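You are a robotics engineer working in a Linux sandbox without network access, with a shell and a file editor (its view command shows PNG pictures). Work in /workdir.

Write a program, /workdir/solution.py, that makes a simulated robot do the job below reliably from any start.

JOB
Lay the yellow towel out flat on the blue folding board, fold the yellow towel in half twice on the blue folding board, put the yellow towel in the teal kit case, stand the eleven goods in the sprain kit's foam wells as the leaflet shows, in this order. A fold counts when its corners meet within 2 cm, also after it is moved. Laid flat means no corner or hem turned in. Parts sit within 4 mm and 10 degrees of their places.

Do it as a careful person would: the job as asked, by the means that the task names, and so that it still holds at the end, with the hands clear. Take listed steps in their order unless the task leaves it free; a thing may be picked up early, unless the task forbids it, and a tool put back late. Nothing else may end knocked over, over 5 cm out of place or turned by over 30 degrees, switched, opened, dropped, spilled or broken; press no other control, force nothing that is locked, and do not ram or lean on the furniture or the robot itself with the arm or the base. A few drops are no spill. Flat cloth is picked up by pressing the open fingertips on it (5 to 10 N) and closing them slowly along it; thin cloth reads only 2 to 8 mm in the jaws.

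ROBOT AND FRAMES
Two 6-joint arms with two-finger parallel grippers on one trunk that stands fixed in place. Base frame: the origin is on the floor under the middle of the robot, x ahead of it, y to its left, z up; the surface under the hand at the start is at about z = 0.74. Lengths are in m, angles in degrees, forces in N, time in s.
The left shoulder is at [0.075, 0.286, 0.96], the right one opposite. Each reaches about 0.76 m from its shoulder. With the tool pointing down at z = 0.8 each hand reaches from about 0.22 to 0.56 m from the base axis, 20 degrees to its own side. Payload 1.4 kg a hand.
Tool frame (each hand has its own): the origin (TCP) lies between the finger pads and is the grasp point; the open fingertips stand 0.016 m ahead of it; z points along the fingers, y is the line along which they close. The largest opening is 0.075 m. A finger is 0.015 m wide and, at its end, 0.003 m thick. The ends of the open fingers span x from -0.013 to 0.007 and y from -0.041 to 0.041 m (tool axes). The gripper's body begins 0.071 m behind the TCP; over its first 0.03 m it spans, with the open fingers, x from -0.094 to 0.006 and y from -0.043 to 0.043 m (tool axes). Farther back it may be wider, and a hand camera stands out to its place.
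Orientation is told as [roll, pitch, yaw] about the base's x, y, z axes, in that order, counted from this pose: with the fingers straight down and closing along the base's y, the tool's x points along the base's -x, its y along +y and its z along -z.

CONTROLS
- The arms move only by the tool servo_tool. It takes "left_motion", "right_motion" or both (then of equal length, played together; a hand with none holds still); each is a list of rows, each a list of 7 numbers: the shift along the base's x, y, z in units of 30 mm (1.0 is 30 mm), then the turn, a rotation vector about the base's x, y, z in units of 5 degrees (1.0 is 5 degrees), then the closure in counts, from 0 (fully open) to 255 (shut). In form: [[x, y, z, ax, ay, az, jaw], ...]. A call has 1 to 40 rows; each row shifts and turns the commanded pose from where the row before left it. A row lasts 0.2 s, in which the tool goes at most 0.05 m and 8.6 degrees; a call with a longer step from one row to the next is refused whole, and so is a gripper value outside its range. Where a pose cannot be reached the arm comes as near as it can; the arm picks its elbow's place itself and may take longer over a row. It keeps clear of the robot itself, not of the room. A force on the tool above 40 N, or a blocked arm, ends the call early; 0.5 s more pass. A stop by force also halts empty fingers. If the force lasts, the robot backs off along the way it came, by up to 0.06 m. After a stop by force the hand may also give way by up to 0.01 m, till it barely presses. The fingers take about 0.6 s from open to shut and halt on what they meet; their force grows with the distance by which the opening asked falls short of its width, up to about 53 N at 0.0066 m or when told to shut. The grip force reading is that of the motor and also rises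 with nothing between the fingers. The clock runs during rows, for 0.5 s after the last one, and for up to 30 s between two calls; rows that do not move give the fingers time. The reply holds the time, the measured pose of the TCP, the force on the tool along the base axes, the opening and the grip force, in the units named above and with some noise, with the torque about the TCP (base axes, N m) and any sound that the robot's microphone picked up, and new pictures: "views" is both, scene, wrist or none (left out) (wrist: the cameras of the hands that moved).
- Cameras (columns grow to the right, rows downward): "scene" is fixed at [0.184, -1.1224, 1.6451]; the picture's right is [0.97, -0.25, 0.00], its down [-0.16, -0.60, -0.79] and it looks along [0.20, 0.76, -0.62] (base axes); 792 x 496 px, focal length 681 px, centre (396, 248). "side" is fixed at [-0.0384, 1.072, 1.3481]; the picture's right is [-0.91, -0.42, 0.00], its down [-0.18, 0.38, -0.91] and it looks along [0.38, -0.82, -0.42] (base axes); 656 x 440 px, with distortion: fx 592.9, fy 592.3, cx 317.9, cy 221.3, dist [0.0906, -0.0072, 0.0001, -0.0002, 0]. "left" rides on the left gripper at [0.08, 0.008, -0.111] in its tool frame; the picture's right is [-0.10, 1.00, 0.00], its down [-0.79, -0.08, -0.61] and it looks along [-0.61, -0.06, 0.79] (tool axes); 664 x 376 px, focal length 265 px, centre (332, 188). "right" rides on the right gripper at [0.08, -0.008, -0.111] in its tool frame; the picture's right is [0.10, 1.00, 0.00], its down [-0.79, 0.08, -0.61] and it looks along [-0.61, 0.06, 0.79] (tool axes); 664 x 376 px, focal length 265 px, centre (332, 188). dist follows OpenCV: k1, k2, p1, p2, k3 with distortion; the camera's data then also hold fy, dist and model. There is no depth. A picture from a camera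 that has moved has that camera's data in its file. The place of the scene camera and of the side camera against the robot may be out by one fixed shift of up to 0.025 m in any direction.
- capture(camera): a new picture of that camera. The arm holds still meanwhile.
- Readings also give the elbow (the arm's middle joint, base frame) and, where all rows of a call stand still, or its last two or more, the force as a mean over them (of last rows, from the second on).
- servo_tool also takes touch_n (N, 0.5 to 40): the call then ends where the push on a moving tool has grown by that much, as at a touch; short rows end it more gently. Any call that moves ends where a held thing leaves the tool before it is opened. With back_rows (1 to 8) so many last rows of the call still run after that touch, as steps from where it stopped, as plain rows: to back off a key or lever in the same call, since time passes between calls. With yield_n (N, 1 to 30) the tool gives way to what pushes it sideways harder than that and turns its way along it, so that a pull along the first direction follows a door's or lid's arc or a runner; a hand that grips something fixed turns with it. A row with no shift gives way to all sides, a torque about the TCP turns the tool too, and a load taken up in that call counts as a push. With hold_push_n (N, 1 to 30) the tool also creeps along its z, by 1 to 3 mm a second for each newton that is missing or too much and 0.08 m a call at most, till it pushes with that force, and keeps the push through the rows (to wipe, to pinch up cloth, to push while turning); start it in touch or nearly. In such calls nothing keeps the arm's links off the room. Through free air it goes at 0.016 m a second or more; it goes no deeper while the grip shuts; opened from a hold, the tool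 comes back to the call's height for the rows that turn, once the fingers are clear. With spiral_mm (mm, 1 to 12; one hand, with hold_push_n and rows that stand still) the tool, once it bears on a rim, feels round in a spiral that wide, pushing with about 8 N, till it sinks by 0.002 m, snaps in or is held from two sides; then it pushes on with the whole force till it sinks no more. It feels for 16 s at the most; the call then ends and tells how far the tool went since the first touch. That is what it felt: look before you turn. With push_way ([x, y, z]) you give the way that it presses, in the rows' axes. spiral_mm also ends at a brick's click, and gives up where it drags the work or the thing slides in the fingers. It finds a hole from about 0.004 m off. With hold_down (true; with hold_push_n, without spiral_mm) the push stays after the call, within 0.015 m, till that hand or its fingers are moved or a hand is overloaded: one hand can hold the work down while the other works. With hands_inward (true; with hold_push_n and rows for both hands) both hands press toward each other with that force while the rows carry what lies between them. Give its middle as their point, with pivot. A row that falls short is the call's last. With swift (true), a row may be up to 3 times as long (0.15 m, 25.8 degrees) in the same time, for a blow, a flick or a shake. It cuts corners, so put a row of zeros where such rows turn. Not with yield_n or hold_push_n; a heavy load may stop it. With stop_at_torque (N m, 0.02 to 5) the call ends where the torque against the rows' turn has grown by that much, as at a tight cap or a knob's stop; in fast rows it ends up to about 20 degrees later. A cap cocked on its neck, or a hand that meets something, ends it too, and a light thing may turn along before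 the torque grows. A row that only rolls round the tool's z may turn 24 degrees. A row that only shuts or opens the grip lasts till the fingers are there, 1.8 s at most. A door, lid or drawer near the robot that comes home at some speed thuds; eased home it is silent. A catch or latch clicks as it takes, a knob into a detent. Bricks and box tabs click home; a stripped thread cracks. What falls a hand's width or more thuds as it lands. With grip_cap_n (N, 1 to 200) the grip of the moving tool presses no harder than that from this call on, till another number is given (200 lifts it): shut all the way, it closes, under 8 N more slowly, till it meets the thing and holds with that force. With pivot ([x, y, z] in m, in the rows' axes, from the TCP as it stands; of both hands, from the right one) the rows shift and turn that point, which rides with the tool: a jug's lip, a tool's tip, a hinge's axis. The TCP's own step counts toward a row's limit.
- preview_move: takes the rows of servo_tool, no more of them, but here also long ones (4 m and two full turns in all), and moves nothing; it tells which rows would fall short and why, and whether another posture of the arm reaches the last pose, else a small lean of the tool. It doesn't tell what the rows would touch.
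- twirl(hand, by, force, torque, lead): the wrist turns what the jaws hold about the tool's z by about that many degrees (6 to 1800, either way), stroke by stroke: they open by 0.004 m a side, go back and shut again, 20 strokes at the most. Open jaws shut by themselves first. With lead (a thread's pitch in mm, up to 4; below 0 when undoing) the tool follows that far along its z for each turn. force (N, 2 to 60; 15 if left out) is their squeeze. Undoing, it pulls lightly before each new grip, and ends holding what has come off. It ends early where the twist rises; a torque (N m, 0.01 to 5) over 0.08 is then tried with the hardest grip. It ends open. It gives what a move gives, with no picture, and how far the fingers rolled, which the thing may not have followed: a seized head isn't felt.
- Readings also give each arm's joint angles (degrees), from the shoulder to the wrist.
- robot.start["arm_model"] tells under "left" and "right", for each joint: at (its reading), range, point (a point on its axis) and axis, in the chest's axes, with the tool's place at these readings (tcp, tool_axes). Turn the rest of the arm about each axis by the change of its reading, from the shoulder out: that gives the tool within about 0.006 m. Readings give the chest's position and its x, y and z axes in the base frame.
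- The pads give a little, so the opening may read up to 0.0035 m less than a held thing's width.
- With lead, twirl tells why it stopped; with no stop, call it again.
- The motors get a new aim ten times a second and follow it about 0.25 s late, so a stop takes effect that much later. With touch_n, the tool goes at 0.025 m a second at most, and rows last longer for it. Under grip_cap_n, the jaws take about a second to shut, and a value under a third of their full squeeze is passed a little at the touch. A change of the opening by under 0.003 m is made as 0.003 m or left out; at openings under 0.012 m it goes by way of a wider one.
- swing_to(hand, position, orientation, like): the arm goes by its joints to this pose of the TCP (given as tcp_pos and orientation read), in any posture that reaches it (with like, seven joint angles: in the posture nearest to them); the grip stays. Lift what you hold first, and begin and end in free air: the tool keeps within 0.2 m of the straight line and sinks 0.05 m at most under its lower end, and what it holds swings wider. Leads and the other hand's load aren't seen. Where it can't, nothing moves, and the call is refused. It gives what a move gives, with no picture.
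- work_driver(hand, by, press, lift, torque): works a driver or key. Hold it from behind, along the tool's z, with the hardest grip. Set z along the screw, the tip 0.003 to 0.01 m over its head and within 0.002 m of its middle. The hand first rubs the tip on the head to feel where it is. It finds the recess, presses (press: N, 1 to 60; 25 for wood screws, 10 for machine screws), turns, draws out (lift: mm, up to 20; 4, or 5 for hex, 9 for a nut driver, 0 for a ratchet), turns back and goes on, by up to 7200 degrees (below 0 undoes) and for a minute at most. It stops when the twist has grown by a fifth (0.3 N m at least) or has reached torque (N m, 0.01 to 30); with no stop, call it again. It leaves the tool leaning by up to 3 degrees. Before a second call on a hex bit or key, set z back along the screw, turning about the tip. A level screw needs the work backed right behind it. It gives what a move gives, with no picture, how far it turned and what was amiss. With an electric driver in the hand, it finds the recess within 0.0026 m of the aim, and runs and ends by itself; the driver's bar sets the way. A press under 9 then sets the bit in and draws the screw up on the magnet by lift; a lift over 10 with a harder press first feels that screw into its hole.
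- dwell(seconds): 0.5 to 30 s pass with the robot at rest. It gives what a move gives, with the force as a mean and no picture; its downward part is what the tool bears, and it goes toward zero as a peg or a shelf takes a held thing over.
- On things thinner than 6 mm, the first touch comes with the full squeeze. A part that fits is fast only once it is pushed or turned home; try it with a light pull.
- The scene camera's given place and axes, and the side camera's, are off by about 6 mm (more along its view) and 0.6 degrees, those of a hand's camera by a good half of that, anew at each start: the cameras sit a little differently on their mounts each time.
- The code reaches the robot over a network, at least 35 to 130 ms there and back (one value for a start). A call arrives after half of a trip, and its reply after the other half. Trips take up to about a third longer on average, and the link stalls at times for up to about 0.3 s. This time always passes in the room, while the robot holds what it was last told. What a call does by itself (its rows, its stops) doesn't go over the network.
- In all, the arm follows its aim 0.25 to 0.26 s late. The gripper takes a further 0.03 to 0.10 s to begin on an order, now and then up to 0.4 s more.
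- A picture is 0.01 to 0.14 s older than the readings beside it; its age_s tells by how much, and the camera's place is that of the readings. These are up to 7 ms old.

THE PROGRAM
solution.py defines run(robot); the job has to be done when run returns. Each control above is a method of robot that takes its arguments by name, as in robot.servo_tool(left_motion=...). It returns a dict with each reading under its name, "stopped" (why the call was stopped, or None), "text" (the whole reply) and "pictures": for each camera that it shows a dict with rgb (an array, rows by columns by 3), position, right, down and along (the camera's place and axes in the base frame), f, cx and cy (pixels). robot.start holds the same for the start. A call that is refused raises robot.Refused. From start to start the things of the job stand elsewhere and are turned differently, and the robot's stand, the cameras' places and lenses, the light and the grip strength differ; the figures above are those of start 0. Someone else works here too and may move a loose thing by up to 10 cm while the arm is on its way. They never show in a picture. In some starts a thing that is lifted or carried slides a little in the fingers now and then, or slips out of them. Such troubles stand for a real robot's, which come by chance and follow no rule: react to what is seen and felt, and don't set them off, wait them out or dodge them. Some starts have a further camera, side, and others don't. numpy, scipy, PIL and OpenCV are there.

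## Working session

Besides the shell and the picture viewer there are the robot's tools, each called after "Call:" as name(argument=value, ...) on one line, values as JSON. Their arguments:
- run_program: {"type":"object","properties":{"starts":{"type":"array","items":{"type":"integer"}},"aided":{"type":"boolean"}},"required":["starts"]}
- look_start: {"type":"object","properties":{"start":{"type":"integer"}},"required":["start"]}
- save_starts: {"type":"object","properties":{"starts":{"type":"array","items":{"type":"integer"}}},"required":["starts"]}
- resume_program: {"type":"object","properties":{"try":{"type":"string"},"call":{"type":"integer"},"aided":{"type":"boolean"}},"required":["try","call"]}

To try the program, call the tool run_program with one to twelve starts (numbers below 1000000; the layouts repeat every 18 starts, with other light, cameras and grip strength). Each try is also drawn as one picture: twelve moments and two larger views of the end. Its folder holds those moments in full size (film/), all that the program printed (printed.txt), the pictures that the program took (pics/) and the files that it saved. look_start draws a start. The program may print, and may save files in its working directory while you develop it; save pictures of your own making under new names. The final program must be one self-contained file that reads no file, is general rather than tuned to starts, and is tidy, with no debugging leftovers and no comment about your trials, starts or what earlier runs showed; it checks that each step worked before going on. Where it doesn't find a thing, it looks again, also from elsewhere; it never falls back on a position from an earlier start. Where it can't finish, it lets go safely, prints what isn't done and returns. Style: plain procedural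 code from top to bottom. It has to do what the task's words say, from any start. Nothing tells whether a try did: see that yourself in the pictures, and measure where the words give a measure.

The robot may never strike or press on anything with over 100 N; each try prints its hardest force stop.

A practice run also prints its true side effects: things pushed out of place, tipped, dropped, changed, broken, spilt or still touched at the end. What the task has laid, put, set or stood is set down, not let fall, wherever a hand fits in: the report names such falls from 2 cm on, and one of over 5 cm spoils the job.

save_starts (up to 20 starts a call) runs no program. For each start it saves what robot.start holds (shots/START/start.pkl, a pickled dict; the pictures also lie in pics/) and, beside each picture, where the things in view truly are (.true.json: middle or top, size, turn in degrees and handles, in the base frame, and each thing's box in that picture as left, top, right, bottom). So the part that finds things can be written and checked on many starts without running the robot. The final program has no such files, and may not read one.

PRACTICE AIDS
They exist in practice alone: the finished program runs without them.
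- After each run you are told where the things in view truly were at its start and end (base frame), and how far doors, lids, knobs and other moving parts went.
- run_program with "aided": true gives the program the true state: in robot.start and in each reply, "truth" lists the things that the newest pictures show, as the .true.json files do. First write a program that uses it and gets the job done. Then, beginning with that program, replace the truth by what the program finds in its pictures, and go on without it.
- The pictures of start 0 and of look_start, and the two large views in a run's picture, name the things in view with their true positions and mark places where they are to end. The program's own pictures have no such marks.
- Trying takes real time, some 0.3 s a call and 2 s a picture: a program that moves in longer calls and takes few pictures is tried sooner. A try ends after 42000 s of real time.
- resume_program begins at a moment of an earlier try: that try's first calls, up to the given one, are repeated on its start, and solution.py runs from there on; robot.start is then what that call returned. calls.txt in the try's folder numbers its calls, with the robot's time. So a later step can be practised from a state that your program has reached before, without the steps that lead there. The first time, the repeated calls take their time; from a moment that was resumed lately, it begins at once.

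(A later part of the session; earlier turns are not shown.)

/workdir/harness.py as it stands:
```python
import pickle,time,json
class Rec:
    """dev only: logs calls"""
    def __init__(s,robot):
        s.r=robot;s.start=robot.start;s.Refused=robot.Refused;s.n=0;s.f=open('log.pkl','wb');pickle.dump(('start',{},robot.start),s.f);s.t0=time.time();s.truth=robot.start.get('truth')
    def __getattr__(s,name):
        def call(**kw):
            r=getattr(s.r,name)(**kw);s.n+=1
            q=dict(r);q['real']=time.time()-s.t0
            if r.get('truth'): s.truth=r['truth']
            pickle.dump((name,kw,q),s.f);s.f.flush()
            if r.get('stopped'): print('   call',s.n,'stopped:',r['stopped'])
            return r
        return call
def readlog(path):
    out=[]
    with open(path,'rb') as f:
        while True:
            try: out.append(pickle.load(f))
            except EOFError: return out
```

```bash
cd /workdir; cat src/e_towel.py; cat src/d_cloth_sight.py
```

```text
# ------------------------------------------------------------------------------------ handling the towel

BESIDE, OVERHANG = 0.017, 0.016


class Missed(Exception):
    """A grip did not take, or did not hold."""


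def rest_pose(hand):
    heading = 40 * DEG * SIDE[hand]
    return at_height(S.base[hand][:2] + 0.27 * direction(heading), 1.02), attitude(heading, 10 * DEG)


def travel(hand, pose, width=None):
    """Go to a pose through free air, first rising if the hand is low."""
    if tool_pose(hand)[0][2] < BOARD_Z + 0.08:
        glide({hand: [shifted(tool_pose(hand), (BOARD_Z + 0.1 - tool_pose(hand)[0][2]) * UP)]})
    swing({hand: pose}, None if width is None else {hand: width})


def edge_grip(hand, point, inward, layers=1, turns=(-10, 10), heading=None, depth=None):
    """How to pinch the cloth's edge at a point, with one finger on it and the other just outside."""
    width, dip = 0.03 + 0.007 * layers, (1 + 2.5 * layers) * DEG
    turns, flips, tilts = combinations(np.linspace(*turns, 9) * DEG, [1, -1], np.arange(-40, 60, 2.5) * DEG)
    headings = inward + turns + flips * np.pi / 2
    axes = rot_z(headings) @ rot_x(flips * dip * (depth is None)) @ attitude(0, tilts)
    middles = point + (width / 2 - 0.007 if depth is None else depth) * direction(inward + turns)
    cost = 2 * turns ** 2 + (tilts - 8 * DEG) ** 2 + (0 if heading is None else 0.2 * wrap(headings - heading) ** 2)
    pose, cost = easiest(hand, at_height(middles, BOARD_Z + CLOTH * layers), axes, cost, width)
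    return SimpleNamespace(pose=pose, cost=cost, width=width)


def corner_grip(hand, corner, hem, heading=None):
    """How to pinch one of a corner's two hems, right beside the corner."""
    along = corner.hems[hem]
    inward = heading_of(along) + (np.pi / 2, -np.pi / 2)[hem]
    return edge_grip(hand, corner.point + BESIDE * along, inward, 1, ((-45, 10), (-10, 45))[hem], heading)


def holds_cloth(hand):
    return 0.001 < opening(hand) < 0.04


def hover(grips):
    if not all(np.isfinite(grip.cost) for grip in grips.values()):
        raise Missed("the cloth is out of reach")
    swing({hand: shifted(grip.pose, 0.075 * UP) for hand, grip in grips.items()},
          {hand: grip.width for hand, grip in grips.items()})


def pinch(grips):
    """Press the open fingertips on the cloth, close them slowly and lift a little; tells where they closed."""
    glide({hand: [shifted(grip.pose, 0.04 * UP), shifted(grip.pose, 0.001 * UP)] for hand, grip in grips.items()},
          [0.025, 0.015], free=False)
    for _ in range(3):
        bear_down(grips, 6)
        closing = {hand: np.linspace(opening(hand), 0, 8) for hand in grips}
        if work_jaws(closing, hold_push_n=7, push_way=[0, 0, -1]):
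            break
    places = {hand: tip_of(hand)[:2] for hand in grips}
    inward = {hand: 0.004 * unit(tip_of(OTHER[hand]) - tip_of(hand)) * (S.jaw[OTHER[hand]] == 0) for hand in grips}
    glide({hand: [shifted(tool_pose(hand), 0.035 * UP + inward[hand])] for hand in grips}, 0.015)
    if not all(holds_cloth(hand) for hand in grips):
        raise Missed("the fingers closed on nothing")
    return places


def pinch_corners(choices):
    """Pinch corners, each given with its hem and a heading, after a close look at them."""
    hover({hand: corner_grip(hand, *choice) for hand, choice in choices.items()})
    seen = {hand: look_again(hand, choice[0]) for hand, choice in choices.items()}
    if any(seen[hand] is None and choices[hand][0].clean for hand in choices):
        raise Missed("the corner is not where it was")
    seen = {hand: seen[hand] or choices[hand][0] for hand in choices}
    grips = {hand: corner_grip(hand, seen[hand], *choices[hand][1:]) for hand in choices}
    if not all(np.isfinite(grip.cost) for grip in grips.values()):
        raise Missed("the corner is out of reach")
    return seen, pinch(grips)


def lead(ways, stride=0.03):
    """Lead the fingertips of one hand or both, with the cloth, through stops of (point, heading)."""
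    plans = {}
    for hand, stops in ways.items():
        plans[hand], costs = zip(*[pose_for_tip(hand, *stop) for stop in stops])
        if not np.isfinite(costs).all():
            raise Missed("the towel's way is out of reach")
    if not glide(plans, stride) or not all(holds_cloth(hand) for hand in ways):
        raise Missed("the towel slipped or the arm was stopped")


def let_go(hands, outward=(0, 0)):
    """Open the fingers where they are and draw them out of the cloth."""
    work_jaws({hand: [max(opening(hand), 0.004) + 0.008, max(opening(hand), 0.004) + 0.022] for hand in hands},
              free=False)
    away = at_height(outward, 0.0)
    glide({hand: [shifted(tool_pose(hand), 0.3 * away + 0.025 * UP), shifted(tool_pose(hand), away + 0.09 * UP)]
           for hand in hands}, [0.012, 0.03])


def give_up_grips():
    """Set down whatever the hands still hold of the towel, and clear the board."""
    holding = [hand for hand in HANDS if S.jaw[hand] == 0 and holds_cloth(hand)]
    for hand in holding:
        spot = np.clip(tip_of(hand)[:2], S.x[BOARD][:2] - BOARD_HALF + 0.08, S.x[BOARD][:2] + BOARD_HALF - 0.08)
        options = [pose_for_tip(hand, at_height(xy, BOARD_Z + 0.03), heading_now(hand))
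                   for xy in ([spot] if len(holding) == 1 else []) + [tip_of(hand)]]
        glide({hand: [next((pose for pose, cost in options if np.isfinite(cost)), tool_pose(hand))]}, 0.025)
    if holding:
        let_go(holding)
    for hand in HANDS:
        travel(hand, rest_pose(hand), OPEN)


def lay_out(ends, headings, way, length, drag, low=0.014):
    """Let the cloth hang from the hands, then draw it along `way` over the board till they are at their ends."""
    ways = {}
    for hand, end in ends.items():
        stops = [(length + drag - 0.04, length + 0.03), (length + drag, length + 0.03),
                 (length + drag - 0.025, length), (0.045, low + 0.03), (0, low)]
        ways[hand] = [(at_height(end - back * direction(way), BOARD_Z + z), headings[hand]) for back, z in stops]
        middle = (tip_of(hand) + ways[hand][0][0]) / 2
        ways[hand].insert(0, (at_height((tip_of(hand) + middle) / 2, BOARD_Z + 0.55 * length), heading_now(hand)))
    lead(ways, [0.03, 0.035, 0.015, 0.015, 0.025, 0.02])


# --------------------------------------------------------------------------------- laying the towel flat

def near_right(depth):
    """Where the near right corner of a towel of this depth lies best for both arms."""
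    near, right = S.x[BOARD][:2] - BOARD_HALF
    return np.array([np.clip(0.27, near + 0.014, near + 2 * BOARD_HALF[0] - depth - 0.014), right + 0.018])


def lay_sheet(span, headings):
    """Lay the towel, held beside two neighbouring corners, from the near side of the board to the far side."""
    depth = TOWEL_SIDES[int(span + 2 * BESIDE < TOWEL_SIDES.mean() - 0.004)]
    end = near_right(depth) + [depth - OVERHANG, BESIDE + 0.003]
    lay_out({"right": end, "left": end + [0, span - 0.006]}, headings, 0, depth - OVERHANG, 0.035)
    let_go(HANDS, (0.01, 0))


def draw_tail(shape):
    """Pick the towel up with the left hand and draw it out, so that a corner trails; gives that corner."""
    start = outermost(shape, norm(shape.outline - shape.outline.mean(0)))
    if start.clean:
        grip = min((edge_grip("left", start.point + 0.06 * along, heading_of(along) + turn, depth=0.024)
                    for along, turn in zip(start.hems, (np.pi / 2, -np.pi / 2))), key=lambda grip: grip.cost)
    else:
        grip = edge_grip("left", start.point + 0.026 * unit(shape.outline.mean(0) - start.point), 0, 2, (-80, 80),
                         depth=0)
    hover({"left": grip})
    pinch({"left": grip})
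    line = near_right(0.2) + [0.07, 0.04]
    lay_out({"left": line + [0, 0.365]}, {"left": 0}, np.pi / 2, 0.385, 0.08, 0.02)
    held = tip_of("left")[:2]
    shape = survey_towel("right", patch(line + [0, 0.05], 0.1), wanted=lambda points: points[:, 1] < line[1] + 0.17)
    tail = outermost(shape, norm(shape.outline - held))
    note("tail", shape, [tail.point])
    return tail


def unfurl(shape):
    """Get from a heap to two neighbouring corners: the one that trails, and the one that hangs lowest beside it."""
    tail = draw_tail(shape)
    hem = min((0, 1), key=lambda hem: corner_grip("right", tail, hem).cost)
    if norm(tail.point - tip_of("left")[:2]) < 0.25:
        raise Missed("the towel hangs too short")
    span = norm(pinch_corners({"right": (tail, hem)})[1]["right"] - tip_of("left")[:2])
    report("C", HANDS)
    end = near_right(0.2) + [0.015, 0.015]
    lay_out({"right": end, "left": end + [0, span - 0.008]}, {"right": 30 * DEG, "left": 0}, np.pi, 0.23, 0.05)
    let_go(["left"])
    shape = survey_towel("left", patch(end + [0.17, span / 2], 0.12), wanted=lambda points: points[:, 0] > end[0] + 0.1)
    apex = outermost(shape, shape.outline[:, 0])
    note("apex", shape, [apex.point])
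    place = pinch_corners({"left": (apex, 1, heading_of(apex.hems[1]) + np.pi)})[1]["left"]
    report("B", HANDS)
    span = np.clip(norm(place - tip_of("right")[:2]), *TOWEL_SIDES - 2 * BESIDE - 0.005)
    P("span", norm(place - tip_of("right")[:2]))
    lay_sheet(span, {"right": 10 * DEG, "left": 90 * DEG})


def best_hem(shape):
    """The whole straight hem with two clean corners that the hands can best take, as a choice for each hand."""
    corners, best, choice = [corner for corner in corners_of(shape) if corner.clean], np.inf, None
    for left, right in zip(corners, corners[1:] + corners[:1]):
        length = norm(left.point - right.point)
        if TOWEL_SIDES[0] - 0.035 < length < TOWEL_SIDES[1] + 0.012 and bulge(shape, left, right) < 0.025:
            for pair in ({"left": (left, 0), "right": (right, 1)}, {"left": (right, 1), "right": (left, 0)}):
                way = heading_of(pair["left"][0].point - pair["right"][0].point)
                pair = {hand: (*pair[hand], way) for hand in HANDS}
                takes = [corner_grip(hand, *pair[hand]) for hand in HANDS]
                gap = arm_gap("left", *[joints_for(hand, take.pose) for hand, take in zip(HANDS, takes)])
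                cost = sum(take.cost for take in takes) + wrap(way - np.pi / 2) ** 2
                if cost < best and gap > 0.02 and abs(wrap(way - np.pi / 2)) < 105 * DEG:
                    best, choice = cost, pair
    return choice


def ready_to_fold(shape):
    """Whether the towel lies flat, on the board, and where the hands can fold it."""
    corners = four_corners(shape)
    points = np.array([corner.point for corner in corners])
    return (lies_flat(shape) and outside_box(to_frame(S.x[BOARD], points), BOARD_HALF).max() < FLAT_MARGIN
            and abs(heading_of(points[1] - points[0])) < 20 * DEG
            and np.isfinite(corner_grip("right", corners[0], 1).cost)
            and pose_for_tip("right", at_height(points[1] + [-OVERHANG, BESIDE], BOARD_Z + 0.014), np.pi / 2)[1] < 1.5)


FLAT_MARGIN = 0.004


def lay_flat():
    """Work on the towel until it lies flat on the board; gives its shape."""
    relaid = 0
    for _ in range(16):
        give_up_grips()
        shape = survey_towel("left", patch(near_right(0.285) + 0.14, 0.15))
        note("whole %d" % lies_flat(shape), shape, [c.point for c in corners_of(shape) if c.clean])
        if ready_to_fold(shape):
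            return shape
        choice = best_hem(shape) if shape.spread > 0.6 and relaid < 3 else None
        relaid = relaid + 1 if choice else 0
        try:
            if choice:
                places = pinch_corners(choice)[1]
                report("pair", HANDS)
                lay_sheet(norm(places["left"] - places["right"]), dict.fromkeys(HANDS, np.pi / 2))
            else:
                unfurl(shape)
        except Missed as why:
            P("missed:", why, S.reply["stopped"], [opening(h) for h in HANDS])
    raise Stuck("the towel does not come to lie flat")


# ------------------------------------------------------------------------------------- folding the towel

def arc(start, end, headings, high, low, shares):
    """Stops on a bow from one point to another."""
    return [(at_height(start + (end - start) * share, BOARD_Z + low + high * np.sin(np.pi * share) ** 0.8),
             headings[0] + wrap(headings[1] - headings[0]) * share) for share in shares]


def first_fold(shape):
    """Fold the near hem onto the far one, with a hand beside each corner."""
    corners = four_corners(shape)
    way = heading_of(corners[3].point - corners[0].point)
    starts, places = pinch_corners({"right": (corners[0], 1, way), "left": (corners[3], 0, way)})
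    report("fold", HANDS)
    goals = {"right": corners[1], "left": corners[2]}
    beside = {hand: (places[hand] - starts[hand].point) @ direction(way) for hand in HANDS}
    for shares in ((0.12, 0.3, 0.5), (0.7, 0.87, 0.96, 1)):
        hem = heading_of(goals["left"].point - goals["right"].point)
        ends = {hand: goals[hand].point + beside[hand] * direction(hem) + OVERHANG * direction(hem + np.pi / 2)
                for hand in HANDS}
        excess = max(norm(ends["left"] - ends["right"]) - norm(places["left"] - places["right"]) + 0.002, 0)
        slack = {hand: -SIDE[hand] * (excess / 2 + 0.003 * (shares[-1] < 1)) * direction(hem) for hand in HANDS}
        lead({hand: arc(places[hand] + slack[hand], ends[hand] + slack[hand], (way, hem), 0.08, 0.013, shares)
              for hand in HANDS}, 0.022)
        if shares[-1] < 1:
            goals = {hand: look_again(hand, goals[hand]) or goals[hand] for hand in HANDS}
            P("goals", [goals[h].point for h in HANDS], corners_true())
    P("ends", ends, beside, [tip_of(h) for h in HANDS])
    let_go(HANDS, 0.01 * direction(hem - np.pi / 2))


def pinch_side(shape, first, layers):
    """Pinch all layers in the middle of the side that follows one of the four corners; tells where."""
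    for step in range(2):
        corners = four_corners(shape)
        a, b = corners[first].point, corners[(first + 1) % 4].point
        grip = edge_grip("left", (a + b) / 2, heading_of(b - a) + np.pi / 2, layers, (-25, 25))
        if step == 0:
            hover({"left": grip})
            shape = towel_shape(shape.views + [look("left")], BOARD_Z + layers * CLOTH)
    return corners, pinch({"left": grip})["left"]


def second_fold(shape):
    """Fold the strip's left end onto its right end."""
    corners, place = pinch_side(shape, 2, 2)
    report("fold2", ["left"]); shot("left", "fold2")
    near_right, far_right, far_left, near_left = (corner.point for corner in corners)
    start, goal = heading_of(far_left - near_left), heading_of(far_right - near_right)
    end = far_right + (place - far_left) @ direction(start) * direction(goal) + OVERHANG * direction(goal + np.pi / 2)
    headings = heading_now("left"), heading_now("left") + goal - start
    lead({"left": arc(place, end, headings, 0.085, 0.019, (0.12, 0.3, 0.5, 0.7, 0.87, 0.96, 1))}, 0.02)
    P("end", end, tip_of("left")); shot("left", "end2")
    let_go(["left"], 0.01 * direction(goal - np.pi / 2))


def put_in_case(shape):
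    """Carry the folded towel by its hems and lay it in the case's bay."""
    corners, place = pinch_side(shape, 0, 4)
    report("carry", ["left"]); shot("left", "carry")
    length = sides_of(corners)[[1, 3]].mean() - OVERHANG
    yaw = S.x[CASE][2]
    turn = wrap(yaw - heading_of(corners[1].point - corners[0].point), np.pi / 2)
    end = from_frame(S.x[CASE], BAY_MIDDLE + [0, OVERHANG / 2 - length / 2 - 0.005])
    lay_out({"left": end}, {"left": heading_now("left") + turn}, yaw - np.pi / 2, length + 0.02, 0.01, 0.02)
    shot("left", "laid")
    let_go(["left"], 0.008 * direction(yaw - np.pi / 2))


# -------------------------------------------------------------------------------------- seeing the towel

TOWEL_SIDES, CLOTH, MAP_STEP = np.array([0.27, 0.30]), 0.0035, 0.0015


def patch(middle, half):
    return level_grid(middle, half, np.min(half) / 3).reshape(-1, 2)


def towel_shape(views, top=BOARD_Z + CLOTH):
    """The towel's outline as points 2 mm apart, anticlockwise, and which of them were clearly seen."""
    grid = level_grid(S.x[BOARD] - [0, 0.1, 0], BOARD_HALF + [0.1, 0.2], MAP_STEP)
    towel, ground, sure = np.zeros((3,) + grid.shape[:2], bool)
    for view in views:
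        free = np.zeros(grid.shape[:2], bool)
        for z in (BOARD_Z, top):
            uv = project(view, at_height(grid, z))
            seen, yellow = in_sight(view, uv), sample(view.yellow, uv) > 0.45
            towel |= seen & yellow
            free |= seen & ~yellow & (sample(grow(view.blue | view.teal | view.pale, 2), uv) > 0.5)
        ground |= free
        sure |= free & (sight_error(view.pose[0], at_height(grid, BOARD_Z)) < 0.007)
    patches = ndimage.label(grow(grow(towel & ~ground, -2), 2))[0]
    sizes = np.bincount(patches.ravel(), minlength=2)[1:]
    if sizes.max() * MAP_STEP ** 2 < 0.02 * TOWEL_SIDES.prod():
        return None
    mask = ndimage.binary_fill_holes(towel & ~ground & grow(patches == sizes.argmax() + 1, 4))
    cells = max(cv2.findContours(mask.astype(np.uint8), cv2.RETR_EXTERNAL, cv2.CHAIN_APPROX_NONE)[0], key=len)[:, 0]
    line = ndimage.gaussian_filter1d(grid[cells[:, 1], cells[:, 0]], 1, axis=0, mode="wrap")
    run = np.r_[0, np.cumsum(norm(np.diff(line, axis=0)))]
    even = np.arange(0, run[-1], 0.002)
    clear = grow(sure, 3)[cells[:, 1], cells[:, 0]]
    return SimpleNamespace(outline=np.c_[np.interp(even, run, line[:, 0]), np.interp(even, run, line[:, 1])],
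                           clear=np.interp(even, run, clear) > 0.5,
                           spread=mask.sum() * MAP_STEP ** 2 / TOWEL_SIDES.prod(), views=views)


def cross(a, b):
    return a[..., 0] * b[..., 1] - a[..., 1] * b[..., 0]


def corner_at(shape, index):
    """The outline at an index as a corner: its point, its two hems, and whether it is a clean right angle."""
    tip, middles, hems, waves = shape.outline[index], [], [], []
    for side in (1, -1):
        points = np.take(shape.outline, index + side * np.arange(4, 21), 0, mode="wrap")
        middles.append(points.mean(0))
        hems.append(unit(points[9:].mean(0) - points[:8].mean(0)))
        waves.append(np.abs(cross(points - middles[-1], hems[-1])).max())
    meeting = middles[0] + hems[0] * cross(middles[1] - middles[0], hems[1]) / max(cross(*hems), 1e-3)
    sharp = norm(meeting - tip) < 0.008 and cross(*hems) > np.cos(20 * DEG)
    clean = sharp and max(waves) < 0.003 and np.take(shape.clear, index + np.arange(-12, 13), mode="wrap").all()
    return SimpleNamespace(point=meeting if sharp else tip, hems=hems, index=index, clean=clean)


def corners_of(shape):
    """Every clearly seen place where the outline bends sharply outward."""
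    ahead, behind = (np.roll(shape.outline, count, 0) - shape.outline for count in (-10, 10))
    bend = np.pi - (heading_of(behind) - heading_of(ahead)) % (2 * np.pi)
    peaks = (bend == ndimage.maximum_filter1d(bend, 21, mode="wrap")) & (bend > 35 * DEG) & shape.clear
    return [corner_at(shape, index) for index in np.flatnonzero(peaks)]


def outermost(shape, scores):
    """The corner of the outline that scores highest, clean ones being preferred."""
    best = np.where(shape.clear, scores, scores - 1).argmax()
    rivals = [c for c in corners_of(shape) if scores[c.index] > scores[best] - (0.025 if c.clean else 0.008)]
    return max(rivals, key=lambda c: scores[c.index] + 0.02 * c.clean, default=corner_at(shape, best))


def bulge(shape, a, b):
    """How far the outline strays from the straight line on its way from one corner to the next."""
    points = np.roll(shape.outline, -a.index, 0)[:(b.index - a.index) % len(shape.outline) + 1]
    return np.abs(cross(points - a.point, unit(b.point - a.point))).max()


def four_corners(shape):
    """The outline's near right, far right, far left and near left corners."""
    yaw = wrap(cv2.minAreaRect(shape.outline.astype(np.float32))[2] * DEG, np.pi / 2)
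    return [outermost(shape, shape.outline @ direction(yaw + turn * DEG)) for turn in (-135, -45, 45, 135)]


def sides_of(corners):
    points = np.array([corner.point for corner in corners])
    return norm(np.roll(points, -1, 0) - points)


def lies_flat(shape):
    corners = four_corners(shape)
    missing = min((np.tile(order, 2) - sides_of(corners) for order in (TOWEL_SIDES, TOWEL_SIDES[::-1])), key=norm)
    return (all(corner.clean for corner in corners) and missing.max() < 0.016 and shape.spread > 0.94
            and max(bulge(shape, corners[i - 1], corners[i]) for i in range(4)) < 0.012)


def survey_towel(hand, points, top=BOARD_Z + CLOTH, wanted=None):
    """Look at some points, then from elsewhere until the wanted part of the towel's outline is clear."""
    views, places = [], []
    for _ in range(5):
        pose = viewpoint(hand, at_height(points, BOARD_Z), BOARD_Z + 0.13,
                         lambda tcps: np.all([norm(tcps - place) > 0.04 for place in places], 0))
        places.append(pose[0])
        travel(hand, pose, OPEN)
        views.append(look(hand))
        shape = towel_shape(views, top)
        if shape is None:
            points = patch(S.x[BOARD][:2] + 0.15 * direction(len(views) * np.pi / 2), 0.12)
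            continue
        unclear = ~shape.clear & (wanted(shape.outline) if wanted else True)
        if unclear.sum() < 5:
            break
        points = np.vstack([shape.outline[unclear][::4] + 0.015 * direction(a * np.pi / 2) for a in range(4)])
    if shape is None:
        raise Stuck("the towel is not to be seen")
    return shape


def look_again(hand, corner, top=BOARD_Z + CLOTH, within=0.03):
    """A corner as a hand's camera sees it from where it is now, or None where it shows none."""
    shape = towel_shape([look(hand)], top)
    found = [c for c in corners_of(shape) if norm(c.point - corner.point) < within] if shape else []
    return min(found, key=lambda c: norm(c.point - corner.point), default=None)
```

```bash
cd /workdir; cat src/b_sight.py
```

```text
# ---------------------------------------------------------------------------------------------- pictures

def sample(image, uv):
    """Bilinear values of an image at pixel positions."""
    flat = (uv.reshape(-1, 2) - 0.5).clip(-9, 9999).astype(np.float32)
    count = len(flat)
    grid = np.resize(flat, (count // 512 + 1, 512, 2)) if count else np.zeros((1, 1, 2), np.float32)
    values = cv2.remap(image.astype(np.float32, copy=False), grid, None, cv2.INTER_LINEAR,
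                       borderMode=cv2.BORDER_REPLICATE)
    return values.reshape(-1, *image.shape[2:])[:count].reshape(uv.shape[:-1] + image.shape[2:])


def project(view, points):
    local = (points - view.pose[0]) @ view.pose[1]
    return view.centre + view.f * local[..., :2] / np.maximum(local[..., 2:], 1e-3)


def rays(view, uv):
    return at_height((uv - view.centre) / view.f, 1.0) @ view.pose[1].T


def on_level(view, uv, z):
    """Where the rays through these pixels meet a height."""
    ray = rays(view, uv)
    return view.pose[0] + ray * ((z - view.pose[0][2]) / np.minimum(ray[..., 2], -1e-3))[..., None]


def in_sight(view, uv):
    """Which pixel positions lie in the picture and are not hidden by the camera's own hand."""
    inside = (uv > 1).all(-1) & (uv < 2 * view.centre - 1).all(-1)
    return inside & (sample(view.hidden, uv) == 0)


def pixels_of(mask):
    return np.argwhere(mask)[:, ::-1] + 0.5


def grow(mask, pixels):
    disc = cv2.getStructuringElement(cv2.MORPH_ELLIPSE, (2 * abs(pixels) + 1,) * 2)
    return (cv2.dilate if pixels > 0 else cv2.erode)(mask.astype(np.uint8), disc) > 0


def table_colour(view):
    """The colour of the bare table top in a picture."""
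    uv = np.mgrid[2:2 * view.centre[0]:4, 2:2 * view.centre[1]:4].reshape(2, -1).T
    xy = on_level(view, uv, TABLE_Z)[:, :2]
    rgb = sample(view.rgb, uv[outside_box(xy - [0.5, 0], [0.3, 0.6]) < 0]) + 2
    rgb = rgb[(np.abs(np.log(rgb / rgb[:, 1:2]) - [0, 0, -0.1]) < [0.16, 1, 0.2]).all(1)]
    if len(rgb) < 50:
        return None
    return np.median(rgb[rgb[:, 1] >= np.percentile(rgb[:, 1], 75)], 0)


def hand_outline(hand, width):
    """The part of a wrist picture that the hand hides at an opening."""
    camera = SimpleNamespace(pose=camera_mount(hand, S.x), f=S.lens[hand][0], centre=S.lens[hand][1])
    mask = np.zeros((2 * camera.centre[::-1]).astype(int), np.uint8)
    parts = [(FINGER + [0, width / 2, 0]) * [1, side, 1] for side in (1, -1)] + [PALM]
    for part in parts:
        for first in range(0, len(part) - 4, 4):
            cv2.fillConvexPoly(mask, cv2.convexHull(project(camera, part[first:first + 8]).astype(np.int32)), 1)
    return grow(mask, 4 if hand in S.fingers_seen else 12).astype(np.float32)


def make_view(camera, picture):
    """A picture with its camera's pose and its colours taken against the table's."""
    view = SimpleNamespace(camera=camera, f=picture["f"], centre=np.array([picture["cx"], picture["cy"]]))
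    view.rgb = picture["rgb"].astype(np.float32)
    if camera in HANDS:
        place, axes = given_pose(picture)
        axes = axes @ S.mount[camera][1].T
        view.q, view.play = inverse(camera, (place - axes @ S.mount[camera][0], axes)), S.play[camera].copy()
        view.hidden = hand_outline(camera, opening(camera))
    else:
        view.hidden = np.zeros(view.rgb.shape[:2], np.float32)
    view.slack = np.zeros(SLACK.size)
    view.pose = camera_pose(view, S.x, view.slack)
    table = table_colour(view)
    if camera not in S.white:
        S.white[camera] = table if table is not None else np.array([190.0, 190.0, 170.0])
    white = S.white[camera]
    exposure = np.clip(table[1] / white[1], 0.7, 1.4) if table is not None else 1.0
    view.shade = (cv2.GaussianBlur(view.rgb, (0, 0), 0.7) + 2) / (white * exposure).astype(np.float32)
    red, green, blue = np.moveaxis(view.shade, 2, 0)
    view.warm, view.cool, view.light = np.log(red / green), np.log(blue / green), green
    warm, cool = view.warm, view.cool
    view.blue = (cool > 0.27) & (warm > -0.33) & (warm < 0) & (green > 0.15) & (green < 0.7)
    view.teal = (warm < -0.3) & (cool > 0.04) & (cool < 0.3) & (green > 0.2)
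    view.yellow = (cool < -0.25) & (warm > -0.06) & (warm < 0.2) & (green > 0.1)
    view.bare = (np.abs(warm - 0.02) < 0.13) & (cool > -0.25) & (cool < 0.09) & (green > 0.33)
    view.pale = (np.abs(warm) < 0.12) & (np.abs(cool) < 0.16) & (green > 0.55)
    view.foamy = np.minimum(1.3 * red - 0.3 * green, 0.5)
    if camera in HANDS and camera not in S.fingers_seen and opening(camera) > 0.07:
        see_fingers(view)
        view.pose = camera_pose(view, S.x, view.slack)
    return view


def level_grid(middle, half, step):
    """Points of a level grid; rows run along x and columns along y."""
    x, y = (np.arange(-h, h + step / 2, step) for h in np.broadcast_to(half, 2))
    return np.stack(np.meshgrid(x, y, indexing="ij"), -1) + np.asarray(middle)[:2]


# ------------------------------------------------------------------------------------------- calibration
# One Kalman filter holds the places of the board and the case, each arm's joint errors and camera mount,
# and the scene camera's error. Every picture of the board's or the case's edges refines it.

BOARD, CASE = slice(0, 3), slice(3, 6)
PART = {"left": slice(6, 28), "right": slice(28, 50), "scene": slice(50, 56)}
OFFSET, BACKLASH, DROOP, SHIFT = slice(0, 6), slice(6, 12), 12, slice(13, 16)
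MOUNT_TURN, MOUNT_SHIFT = slice(16, 19), slice(19, 22)
ARM_MEAN = np.r_[np.zeros(6), np.array([-0.05, -0.05, 0, -0.2, -0.15, -0.25, 0.6]) * DEG, np.zeros(9)]
ARM_SPREAD = np.r_[np.array([0.7, 0.7, 0.7, 3.5, 2.5, 4, 0.1, 0.1, 0.15, 0.2, 0.2, 0.2, 0.5]) * DEG,
                   [0.005] * 3, [0.45 * DEG] * 3, [0.004] * 3]
SCENE_SPREAD = np.r_[[0.7 * DEG] * 3, [0.016] * 3]
SLACK = np.r_[np.array([0.1, 0.12, 0.15, 0.25, 0.25, 0.25]) * DEG, [0.0007] * 3]
FINGER = np.array([[x, y, z] for z, low, thick in ((0.016, -0.006, 0.003), (-0.013, -0.026, 0.011),
                                                   (-0.04, -0.07, 0.026), (-0.062, -0.094, 0.028))
                   for x, y in ((0.007, 0), (0.005, thick), (low, 0), (low, 0.003))])
PALM = np.array([[x, y, z] for z, y0 in ((-0.057, 0.036), (-0.072, 0.046), (-0.1, 0.046))
                 for x in (0.006, -0.094) for y in (-y0, y0)])
FINGER_EDGES = np.array([[(-0.023, 0.0002, -0.008), (-0.010, 0.0002, 0.010)],
                         [(0.0058, 0.0008, 0.0156), (0.0058, 0.0022, 0.0156)],
                         [(0.006, 0.0036, 0.013), (0.006, 0.0068, -0.006)]])


def joint_errors(part, q, play):
    droop = part[DROOP] * np.cos(q[..., 1:4].sum(-1, keepdims=True)) * np.eye(6)[3]
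    return part[OFFSET] + part[BACKLASH] * play + droop


def real_pose(hand, part, q, play, slack):
    tcp, axes = forward(hand, q + joint_errors(part, q, play) + slack)
    return tcp + part[SHIFT], axes


def camera_mount(hand, x):
    part = x[PART[hand]]
    return S.mount[hand][0] + part[MOUNT_SHIFT], turn_of(part[MOUNT_TURN]) @ S.mount[hand][1]


def camera_pose(view, x, slack):
    part = x[PART[view.camera]]
    if view.camera not in HANDS:
        place, axes = S.mount[view.camera]
        return place + part[3:], turn_of(part[:3]) @ axes
    tcp, axes = real_pose(view.camera, part, view.q, view.play, slack[:6])
    place, turn = camera_mount(view.camera, x)
    return tcp + axes @ place + slack[6:], axes @ turn


def given_pose(picture):
    axes = Rotation.from_matrix(np.c_[picture["right"], picture["down"], picture["along"]]).as_matrix()
    return np.array(picture["position"]), axes


def rectangle_edges(middle, half, count, extent):
    """Points and outward normals along a rectangle's sides."""
    along = np.linspace(-extent, extent, count)[:, None]
    normals = np.array([[1, 0], [-1, 0], [0, 1], [0, -1]])
    points = [middle + (normal + along * normal[::-1]) * half for normal in normals]
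    return np.vstack(points), np.repeat(normals, count, 0)


def well_edges(kind, middle):
    if kind == "box":
        return rectangle_edges(middle, BOX_HALF + WELL_PLAY, 5, 0.7)
    count = 14 if kind == "vial" else 24
    normals = direction(np.arange(count) * 2 * np.pi / count)
    return middle + normals * (GOODS[kind][0] + WELL_PLAY), normals


def picture_normals(view, points, normals):
    """Pixel positions of points on level edges, and the edges' outward normals in the picture."""
    uv = project(view, points)
    along = unit(project(view, points + 0.001 * np.cross(UP, normals)) - uv)
    across = np.stack([along[:, 1], -along[:, 0]], 1)
    return uv, across * np.sign(((project(view, points + 0.001 * normals) - uv) * across).sum(1))[:, None]


def edge_facing(view, points, normals):
    """Above zero where a level edge's normal points away from the camera."""
    sight = points - view.pose[0]
    return (sight[:, :2] * normals[:, :2]).sum(1) / np.abs(sight[:, 2])


def find_rise(profiles, steps):
    """Place and size of the steepest rise in each profile."""
    slope = profiles[:, 2:] - profiles[:, :-2]
    best, rows = slope[:, 1:-1].argmax(1) + 1, np.arange(len(slope))
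    before, peak, after = slope[rows, best - 1], slope[rows, best], slope[rows, best + 1]
    shift = np.clip((before - after) / (2 * (before - 2 * peak + after) - 1e-9), -1, 1)
    return steps[best + 1] + shift * (steps[1] - steps[0]), peak


def outline_matches(view, frame, x, reach):
    """Pixels where the board's or the case's colour meets the table, each with the nearest model point."""
    half, top, colour = (BOARD_HALF, BOARD_Z, view.blue) if frame is BOARD else (CASE_HALF, RIM_Z, view.teal)
    table = grow(grow(view.bare, -2), 2)
    patches = ndimage.label(~table & (view.hidden == 0))[0]
    within = project(view, at_height(from_frame(x[frame], level_grid((0, 0), 0.8 * half, 0.02)), top))
    within = within[in_sight(view, within) & (sample(colour, within) > 0.5)].astype(int)
    counts = np.bincount(patches[within[:, 1], within[:, 0]], minlength=patches.max() + 1)
    colour = colour & (counts > 0.15 * len(within))[patches]
    border = grow(grow(colour, -1) if frame is BOARD else colour, 3) & ~table & grow(table, 1)
    uv = pixels_of(border & (view.hidden == 0))
    local = to_frame(x[frame], on_level(view, uv, top))
    keep = np.flatnonzero(np.abs(outside_box(local, half)) < reach)
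    keep = keep[::len(keep) // 120 + 1]
    uv, local = uv[keep], local[keep]
    side = np.eye(2)[(np.abs(local) - half).argmax(1)]
    normals = side * np.sign(local)
    local = local * (1 - side) + normals * half
    normals = at_height(normals, 0.0) @ rot_z(x[frame][2]).T
    points = at_height(from_frame(x[frame], local), top)
    points[edge_facing(view, points, normals) < 0, 2] = TABLE_Z + 0.001
    return at_height(local, points[:, 2]), uv, picture_normals(view, points, normals)[1], len(uv)


def rim_matches(view, frame, x, reach):
    """The sharp edges near the board's outline, or near the far side of the case's rim."""
    half, top = (BOARD_HALF, BOARD_Z) if frame is BOARD else (CASE_HALF, RIM_Z)
    local, normals = rectangle_edges(0, half, *((30, 0.96) if frame is BOARD else (16, 0.85)))
    normals = at_height(normals, 0.0) @ rot_z(x[frame][2]).T
    points = at_height(from_frame(x[frame], local), top)
    near = edge_facing(view, points, normals) < 0.03
    points[near, 2] = TABLE_Z + 0.001
    uv, across = picture_normals(view, points, normals)
    steps = np.arange(-reach - 1.5, reach + 1.6, 0.5)
    lines = uv[:, None] + steps[:, None] * across[:, None]
    usable = in_sight(view, lines).all(1) & ~behind_goods(view, points) & ~(near & (frame is CASE))
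    usable &= (sample(view.yellow, lines).max(1) == 0) & (sample(view.pale, lines[:, -1]) > 0.5)
    usable &= sample(view.pale, lines[:, 0]) < 0.5
    offset, size = find_rise(sample(view.shade[..., 0], lines), steps)
    good = usable & (size > 0.05) & (np.abs(offset) < reach)
    return at_height(local, points[:, 2])[good], (uv + across * offset[:, None])[good], across[good], usable.sum()


def well_matches(view, frame, x, reach, slide=0):
    """The edges of the empty wells, after sliding their pattern by up to `slide` pixels to its best fit."""
    parts = [well_edges(*WELLS[i]) for i in range(len(WELLS)) if i not in S.filled or len(S.filled) == len(WELLS)]
    local, normals = (np.vstack(p) for p in zip(*parts))
    points = at_height(from_frame(x[frame], local), FOAM_Z)
    uv, across = picture_normals(view, points, at_height(normals, 0.0) @ rot_z(x[frame][2]).T)
    clear = ~behind_goods(view, points)
    if slide:
        spots = uv[clear] + level_grid((0, 0), slide, 1.5).reshape(-1, 1, 2)
        rise = sample(view.foamy, spots + 2.5 * across[clear]) - sample(view.foamy, spots - 2.5 * across[clear])
        votes = (np.clip(rise, -0.1, 0.1) * in_sight(view, spots)).sum(1)
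        uv = uv + level_grid((0, 0), slide, 1.5).reshape(-1, 2)[votes.argmax()]
    steps = np.arange(-reach - 1.5, reach + 1.6, 0.5)
    lines = uv[:, None] + steps[:, None] * across[:, None]
    profiles = sample(view.foamy, lines)
    usable = clear & in_sight(view, lines).all(1) & (sample(view.yellow, lines).max(1) == 0)
    offset, size = find_rise(profiles, steps)
    good = usable & (size > 0.02) & (np.abs(offset) < reach)
    return at_height(local, FOAM_Z)[good], (uv + across * offset[:, None])[good], across[good], usable.sum()


def behind_goods(view, points):
    """Which points the goods that already stand in the case may hide."""
    hidden = np.zeros(len(points), bool)
    for i in S.filled:
        kind, middle = WELLS[i]
        radius = norm(BOX_HALF) if kind == "box" else GOODS[kind][0]
        for z in np.linspace(FOAM_Z, FLOOR_Z + GOODS[kind][1], 6):
            crossing = points + (view.pose[0] - points) * ((z - points[:, 2:]) / (view.pose[0][2] - points[:, 2:]))
            hidden |= norm(to_frame(S.x[CASE], crossing) - middle) < radius + 0.004
    return hidden


def edge_rows(view, frame, x, matches):
    """Pixel misfits of matched edge points, with their slopes by the thing's place and the camera's motion."""
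    local, uv, across, _ = matches
    points = at_height(from_frame(x[frame], local), local[:, 2])
    seen = project(view, points)
    depth = (points - view.pose[0]) @ view.pose[1][:, 2]
    slope = np.c_[across * view.f, -(across * (seen - view.centre)).sum(1)] @ view.pose[1].T / depth[:, None]
    by_place = np.c_[slope[:, :2], np.cross(points - at_height(x[frame], 0.0), slope)[:, 2]]
    by_camera = -np.c_[np.cross(points - view.pose[0], slope), slope]
    return ((seen - uv) * across).sum(1), by_place, by_camera


def camera_slopes(view, z):
    """How the camera turns and shifts with each entry of the state and the slack."""
    size = len(S.x)
    slopes = np.zeros((6, len(z)))
    for i in [*range(size)[PART[view.camera]], *range(size, len(z))]:
        nudged = z + 1e-5 * (np.arange(len(z)) == i)
        place, axes = camera_pose(view, nudged[:size], nudged[size:])
        turn = axes @ view.pose[1].T
        slopes[:, i] = np.r_[turn[2, 1], turn[0, 2], turn[1, 0], place - view.pose[0]] / 1e-5
    return slopes


def fit_view(view, stages, case_spread, looseness):
    """Fit the state to a picture; gives the new state, its information and the share of edges that agree."""
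    size = len(S.x)
    spread = S.cov.copy()
    spread[CASE, CASE] += np.diag(np.square([case_spread, case_spread, 5 * case_spread]))
    prior = np.diag(np.r_[np.zeros(size), (SLACK * looseness) ** -2.0])
    prior[:size, :size] = np.linalg.inv(spread)
    start = np.r_[S.x, np.zeros(SLACK.size)]
    z = start.copy()
    view.pose = camera_pose(view, z[:size], z[size:])
    for noise, searches in stages:
        matches = [(frame, search(view, frame, z, *limits)) for search, frame, *limits in searches]
        slopes = camera_slopes(view, z)
        for _ in range(3):
            information, pull, agree = prior.copy(), prior @ (start - z), []
            for frame, found in matches:
                misfit, by_place, by_camera = edge_rows(view, frame, z, found)
                rows = by_camera @ slopes
                rows[:, frame] = by_place
                weight = 1 / (1 + (misfit / noise) ** 2) / (2.5 * noise) ** 2
                information += rows.T * weight @ rows
                pull -= rows.T @ (weight * misfit)
                agree.append(((np.abs(misfit) < 0.8).sum(), found[3]))
            z = z + np.linalg.solve(information, pull)
            view.pose = camera_pose(view, z[:size], z[size:])
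    return z, information, np.array(agree), (z - start) @ prior @ (z - start)


def outline_stage(reach, noise):
    return noise, [(outline_matches, frame, reach) for frame in (BOARD, CASE)]


def edge_stage(reach, noise, slide=0):
    return noise, [(rim_matches, BOARD, reach), (rim_matches, CASE, reach), (well_matches, CASE, reach, slide)]


FINE_FIT = [edge_stage(4, 1.5, 9), edge_stage(3, 1), edge_stage(2.5, 0.5), edge_stage(2, 0.4)]
NEAR_FIT = [outline_stage(0.03, 6), outline_stage(0.015, 2), edge_stage(4, 2, 15)] + FINE_FIT
WIDE_FIT = [outline_stage(0.09, 25), outline_stage(0.06, 12), outline_stage(0.04, 6)] + NEAR_FIT


def locate(view):
    """Refine the view's pose and the calibration by the edges in it; tells whether they agreed."""
    size = len(S.x)
    view.located = False
    tries = [(FINE_FIT, 0.0002, 1)] * (view.camera in S.known)
    tries += [(WIDE_FIT, 0.0002, 1), (NEAR_FIT, 0.003, 1), (WIDE_FIT, 0.03, 1), (WIDE_FIT, 0.0002, 12)]
    for stages, case_spread, looseness in tries:
        z, information, agree, surprise = fit_view(view, stages, case_spread, looseness)
        view.agree, view.how = agree, (len(stages), case_spread, looseness, round(surprise))
        if agree[:, 0].sum() >= 25 and (agree[:, 0] >= 0.65 * agree[:, 1] - 8).all() and surprise < 45:
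            S.x, S.cov = z[:size], np.linalg.inv(information)[:size, :size]
            view.slack, view.located = z[size:], True
            S.known.add(view.camera)
            break
    view.pose = camera_pose(view, S.x, view.slack)
    return view.located


def finger_pixels(view, x):
    """Points on the fingertips' outlines in a wrist picture, with their outward normals."""
    camera = SimpleNamespace(pose=camera_mount(view.camera, x), f=view.f, centre=view.centre)
    points, normals = [], []
    for side in (1, -1):
        for a, b in project(camera, (FINGER_EDGES + [0, opening(view.camera) / 2, 0]) * [1, side, 1]):
            points.append(np.linspace(a, b, 6))
            normals.append(np.tile(side * unit(b - a)[::-1] * [1, -1], (6, 1)))
    return np.vstack(points), np.vstack(normals)


def see_fingers(view):
    """Refine a hand camera's mount by where the empty fingers show in its picture."""
    bright = np.log(np.minimum(view.shade.max(2), 0.5))
    uv, across = finger_pixels(view, S.x)
    slides = level_grid((0, 0), 15, 1.0).reshape(-1, 1, 2)
    rise = sample(bright, uv + slides + 2 * across) - sample(bright, uv + slides - 2 * across)
    steps = np.arange(-5, 5.1, 0.5)
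    uv = uv + slides[np.clip(rise, -0.3, 0.3).sum(1).argmax()]
    offset, size = find_rise(sample(view.shade.max(2), uv[:, None] + steps[:, None] * across[:, None]), steps)
    seen, good = uv + across * offset[:, None], (size > 0.015) & (np.abs(offset) < 3.5)
    slopes = [finger_pixels(view, S.x + 1e-5 * nudge)[0] for nudge in np.eye(len(S.x))[PART[view.camera]][-6:]]
    uv = finger_pixels(view, S.x)[0]
    rows = np.zeros((len(uv), len(S.x)))
    rows[:, PART[view.camera]][:, -6:] = ((np.array(slopes) - uv) * across).sum(2).T / 1e-5
    misfit, weight = ((seen - uv) * across).sum(1), good / 1.2 ** 2
    for _ in range(4):
        cov = np.linalg.inv(np.linalg.inv(S.cov) + rows.T * weight @ rows)
        change = cov @ rows.T @ (weight * misfit)
        left = misfit - rows @ change
        weight = good / (1 + (left / 0.5) ** 2) / 1.2 ** 2
    view.fingers = left, good, change[PART[view.camera]][-6:]
    if ((np.abs(left) < 0.8) & good).reshape(6, 6).mean(1).min() > 0.6:
        S.x, S.cov = S.x + change, cov
        S.fingers_seen.add(view.camera)
        view.hidden = hand_outline(view.camera, opening(view.camera))


def rough_place(views, half, top, colour, yaws):
    """Slide the outline of the board or the case over the colours seen on the table."""
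    step = 0.01
    grid = level_grid((0.5, 0), (0.6, 0.9), step)
    own, bare, dark = np.zeros((3,) + grid.shape[:2], np.float32)
    for view in views:
        uv = project(view, at_height(grid, top))
        own += sample(getattr(view, colour), uv) * in_sight(view, uv)
        bare += sample(view.pale, uv) * in_sight(view, uv)
        dark += sample((view.light < 0.5) & ~view.blue & ~view.teal & ~view.yellow, uv) * in_sight(view, uv)
        bare += sample(view.blue & (colour != "blue"), uv) * in_sight(view, uv)
    best = (-np.inf,)
    for yaw in yaws:
        local = to_frame(np.array([0, 0, yaw]), level_grid((0, 0), 0.32, step))
        distance = outside_box(local, half)
        inside, around = distance < 0, (distance >= 0) & (distance < 0.04)
        foam = inside & (local[..., 0] > BAY_MIDDLE[0] + BAY_HALF[0]) & (colour == "teal")
        score = cv2.filter2D(own, -1, (inside - 0.7 * foam - around).astype(np.float32))
        score += cv2.filter2D(bare, -1, (0.3 * around - inside).astype(np.float32))
        score += cv2.filter2D(dark, -1, 0.4 * foam.astype(np.float32))
        cell = np.unravel_index(score.argmax(), score.shape)
        best = max(best, (score[cell], *grid[cell], yaw))
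    if best[0] < 100:
        raise Stuck("the board or the case is not to be seen")
    return np.array(best[1:])


def begin_calibration(pictures):
    S.mount, S.lens, S.white, S.known, S.fingers_seen, S.filled = {}, {}, {}, set(), set(), set()
    S.slack = {hand: np.zeros(6) for hand in HANDS}
    for camera in PART:
        picture = pictures[camera]
        place, axes = given_pose(picture)
        tcp, tool = read_pose(S.reply, camera) if camera in HANDS else (np.zeros(3), np.eye(3))
        S.mount[camera] = tool.T @ (place - tcp), tool.T @ axes
        S.lens[camera] = picture["f"], np.array([picture["cx"], picture["cy"]])
    S.x = np.r_[np.zeros(6), ARM_MEAN, ARM_MEAN, np.zeros(6)]
    root = np.diag(np.r_[[0.05, 0.05, 0.15] * 2, ARM_SPREAD, ARM_SPREAD, SCENE_SPREAD])
    for hand in HANDS:
        root[PART[hand], PART[hand]][SHIFT, OFFSET] = -jacobian(hand, HOME) * ARM_SPREAD[OFFSET]
    S.cov = root @ root.T
    views = [make_view(camera, pictures[camera]) for camera in ("scene", "left", "right")]
    S.x[BOARD] = rough_place(views, BOARD_HALF, BOARD_Z, "blue", np.arange(-40, 41, 5) * DEG)
    S.x[CASE] = rough_place(views, CASE_HALF, FOAM_Z, "teal", np.arange(-180, 180, 5) * DEG)
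    for view in views:
        locate(view)
    return views
```

```bash
cd /workdir; cat devlib.py solution.py lib.py brief.py maps.py; ls runs/010_start0 | head -80
```

```text
import sys,os,pickle,traceback
from harness import *
np.set_printoptions(precision=3,suppress=True,linewidth=220)
F=open('dev.txt','w') if '/runs/' in os.getcwd() else sys.stdout
def P(*a): print(*a,file=F,flush=True)
def start_no(): return int(os.getcwd().split('start')[-1].split('_')[0])
def true_towel():
    T=[t for t in (S.robot.truth or []) if 'towel' in t['name']]
    return T[0] if T else None
def map_image(shape,marks=(),T=None,title=''):
    g=level_grid(from_frame(S.x[CASE],BAY_MIDDLE) if 'bay' in title else S.x[BOARD],.23,.0015)[::-1,::-1];im=np.zeros(g.shape[:2]+(3,),np.float32)
    for v in shape.views[::-1]:
        uv=project(v,at_height(g,BOARD_Z+.002));m=in_sight(v,uv);im[m]=sample(v.rgb,uv)[m]
    im=np.ascontiguousarray(im.astype(np.uint8));px=lambda p:tuple(np.round((g[0,0]-np.asarray(p)[:2])[::-1]/.0015).astype(int).tolist())
    for p,c in zip(shape.outline[::2],shape.clear[::2]): cv2.circle(im,px(p),0,(0,255,0) if c else (255,0,255))
    for p in marks: cv2.drawMarker(im,px(p),(255,255,255),0,9)
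    if T:
        for k,p in enumerate(T['own_corners']): cv2.circle(im,px(p),4,(255,0,0));cv2.putText(im,'%d:%d'%(k,p[2]*1000-746),tuple(np.array(px(p))+5),0,.35,(255,255,255))
    cv2.putText(im,title,(3,12),0,.42,(255,80,80));return im
NOTE=[0]
def note(tag,shape=None,marks=()):
    T=true_towel();NOTE[0]+=1
    P(tag,'call',S.robot.n,'t',S.reply['clock'],'real %d'%(time.time()-S.robot.t0),'open',[opening(h) for h in HANDS],'spread %.2f views %s clear %.2f'%(shape.spread,[int(v.located) for v in shape.views],shape.clear.mean()) if shape else '',T and (T['lies_open'],T['own_corners']))
    if shape is not None: cv2.imwrite('m%02d.png'%NOTE[0],map_image(shape,marks,T,'%d %s %s'%(start_no(),tag,T and T['lies_open']))[...,::-1])
def snapshot(path=None):
    d={k:v for k,v in S.__dict__.items() if k!='robot'};d['_truth']=S.robot.truth;d['_n']=S.robot.n
    d['reply']={k:v for k,v in d['reply'].items() if k not in('pictures','arm_model')}
    pickle.dump(d,open(path or 'snap%03d.pkl'%S.robot.n,'wb'));P('snapshot',S.robot.n)
def restore(robot,path):
    S.__dict__.clear();d=pickle.load(open('/workdir/runs/'+path,'rb'));S.robot=robot;robot.truth=d.pop('_truth');robot.n=d.pop('_n');S.__dict__.update(d)
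def run_no(): return int(os.path.basename(os.getcwd()).split('_')[0])
def shot(cam,tag):
    p=S.robot.capture(camera=cam)['pictures'][cam];NOTE[0]+=1;im=np.ascontiguousarray(p['rgb'][...,::-1])
    if cam in HANDS: im=im[68:,178:486]
    cv2.putText(im,'%d %s %s'%(run_no(),cam,tag),(3,12),0,.42,(80,80,255));cv2.imwrite('m%02d.png'%NOTE[0],im)
def corners_true(): return np.array(true_towel()['own_corners'])
def report(tag,hands):
    S.robot.capture(camera='scene')
    P('  ',tag,[(h,np.sort((norm(corners_true()-tip_of(h))*1000).round())[:2],opening(h)) for h in hands])
def gaps(tag,shape):
    C=corners_true();D=norm(C[:,None]-C)*1000
    r=cv2.minAreaRect(shape.outline.astype(np.float32))
    P('GAPS',tag,np.sort(D[np.triu_indices(4,1)]).round(),'rect',np.round(r[1],4),'sides',sides_of(four_corners(shape)))
import sys,os;sys.path.insert(0,'/workdir')
exec(open('/workdir/lib.py').read());exec(open('/workdir/devlib.py').read())
_pinch=pinch
def pinch(grips):
    try: r=_pinch(grips)
    except Missed: P('  pinch missed',[opening(h) for h in grips],S.reply['stopped']);raise
    P('  pinch slide',[((r[h]-(g.pose[0]+g.pose[1]@FINGERTIPS)[:2])*1000).round(1) for h,g in grips.items()],'tilt',[round(np.arccos(-g.pose[1][2,2])/DEG) for g in grips.values()],[opening(h) for h in grips]);return r
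_give=give_up_grips
def give_up_grips():
    if S.reply['clock']>250 and not hasattr(S,'flat'): raise Stuck('dev time')
    _give()
def job():
    shape=lay_flat();S.flat=1;snapshot();first_fold(shape);give_up_grips()
    mid=shape.outline.mean(0)
    shape=survey_towel('left',patch(mid+[.065,0],(.08,.16)),BOARD_Z+2*CLOTH);note('fold1',shape);gaps('1',shape)
    second_fold(shape)
    shape=survey_towel('left',patch(mid+[.065,-.075],.085),BOARD_Z+4*CLOTH);note('fold2',shape);gaps('2',shape)
    put_in_case(shape)
    shape=survey_towel('left',patch(from_frame(S.x[CASE],BAY_MIDDLE),.1),BOARD_Z+4*CLOTH);note('bay',shape);gaps('3',shape)
def run(robot):
    robot=Rec(robot);set_up(robot);begin_calibration(robot.start['pictures'])
    try: job()
    except Exception: P(traceback.format_exc()[-700:]);P(S.reply['stopped'],S.reply['text'][:200])
import glob
SRC=''.join(open(f).read() for f in sorted(glob.glob('/workdir/src/[a-y]_*.py')))
open('/workdir/tmp/all.py','w').write(SRC)
exec(compile(SRC,'/workdir/tmp/all.py','exec'))
import os,sys
if '/runs/' not in os.getcwd() and os.path.exists('/workdir/tmp/a.png'): os.remove('/workdir/tmp/a.png')
import sys,re
run=sys.argv[1]
for s in sys.argv[2:]:
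    o=[]
    for l in open(f'/workdir/runs/{run}_start{s}/dev.txt'):
        l=l.strip()
        if ' call ' in l and ' real ' in l:
            m=re.match(r'(.*) call (\d+) t (\d+)\S* real (\d+) .*spread (\S+) views (\[.*?\]) clear (\S+) \((\S+),',l)
            if m: l='\n [%s c%s t%s sp%s/%s v%s cl%s]'%(m[1],m[2],m[3],m[5],m[8],m[6].replace(', ','')[1:-1],m[7])
        l=re.sub(r'array|np\.float64|[\[\]\(\)\',]','',l) if not l.startswith('\n') else l
        l=re.sub(r'(\d\.\d{4})\d+',r'\1',l);l=re.sub(r'(?<=\d)\.(?!\d)','',l);l=re.sub(r' +',' ',l).replace('pinch slide','ps').replace('left','L').replace('right','R')
        if l.startswith(('File','^','Traceback','snapshot','None clock')) or not l: continue
        o.append(l[:150])
    print('==',s,' | '.join(o))
import sys,glob,cv2,numpy as np,os
run=sys.argv[1];sc=float(sys.argv[2]);cols=int(sys.argv[3]);ims=[]
if os.path.exists('tmp/a.png'): os.remove('tmp/a.png')
for s in sys.argv[4:]:
    s,_,sel=s.partition(':')
    for f in sorted(glob.glob(f'runs/{run}_start{s}/m*.png' if run!='-' else f'runs/{s}_start*/m*.png'))[slice(*[int(x) if x else None for x in sel.split(':')]) if sel else slice(None)]:
        ims.append(cv2.resize(cv2.resize(cv2.imread(f),(308,308)),None,fx=sc,fy=sc,interpolation=cv2.INTER_AREA))
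ims+=[ims[0]*0]*(-len(ims)%cols)
cv2.imwrite('tmp/a.png',np.vstack([np.hstack(ims[i:i+cols]) for i in range(0,len(ims),cols)]))
calls.txt
dev.txt
film
film.png
log.pkl
m01.png
m02.png
m03.png
m04.png
m05.png
m06.png
m07.png
m08.png
m09.png
m10.png
m11.png
m12.png
pics
printed.txt
snap064.pkl
solution.py
```

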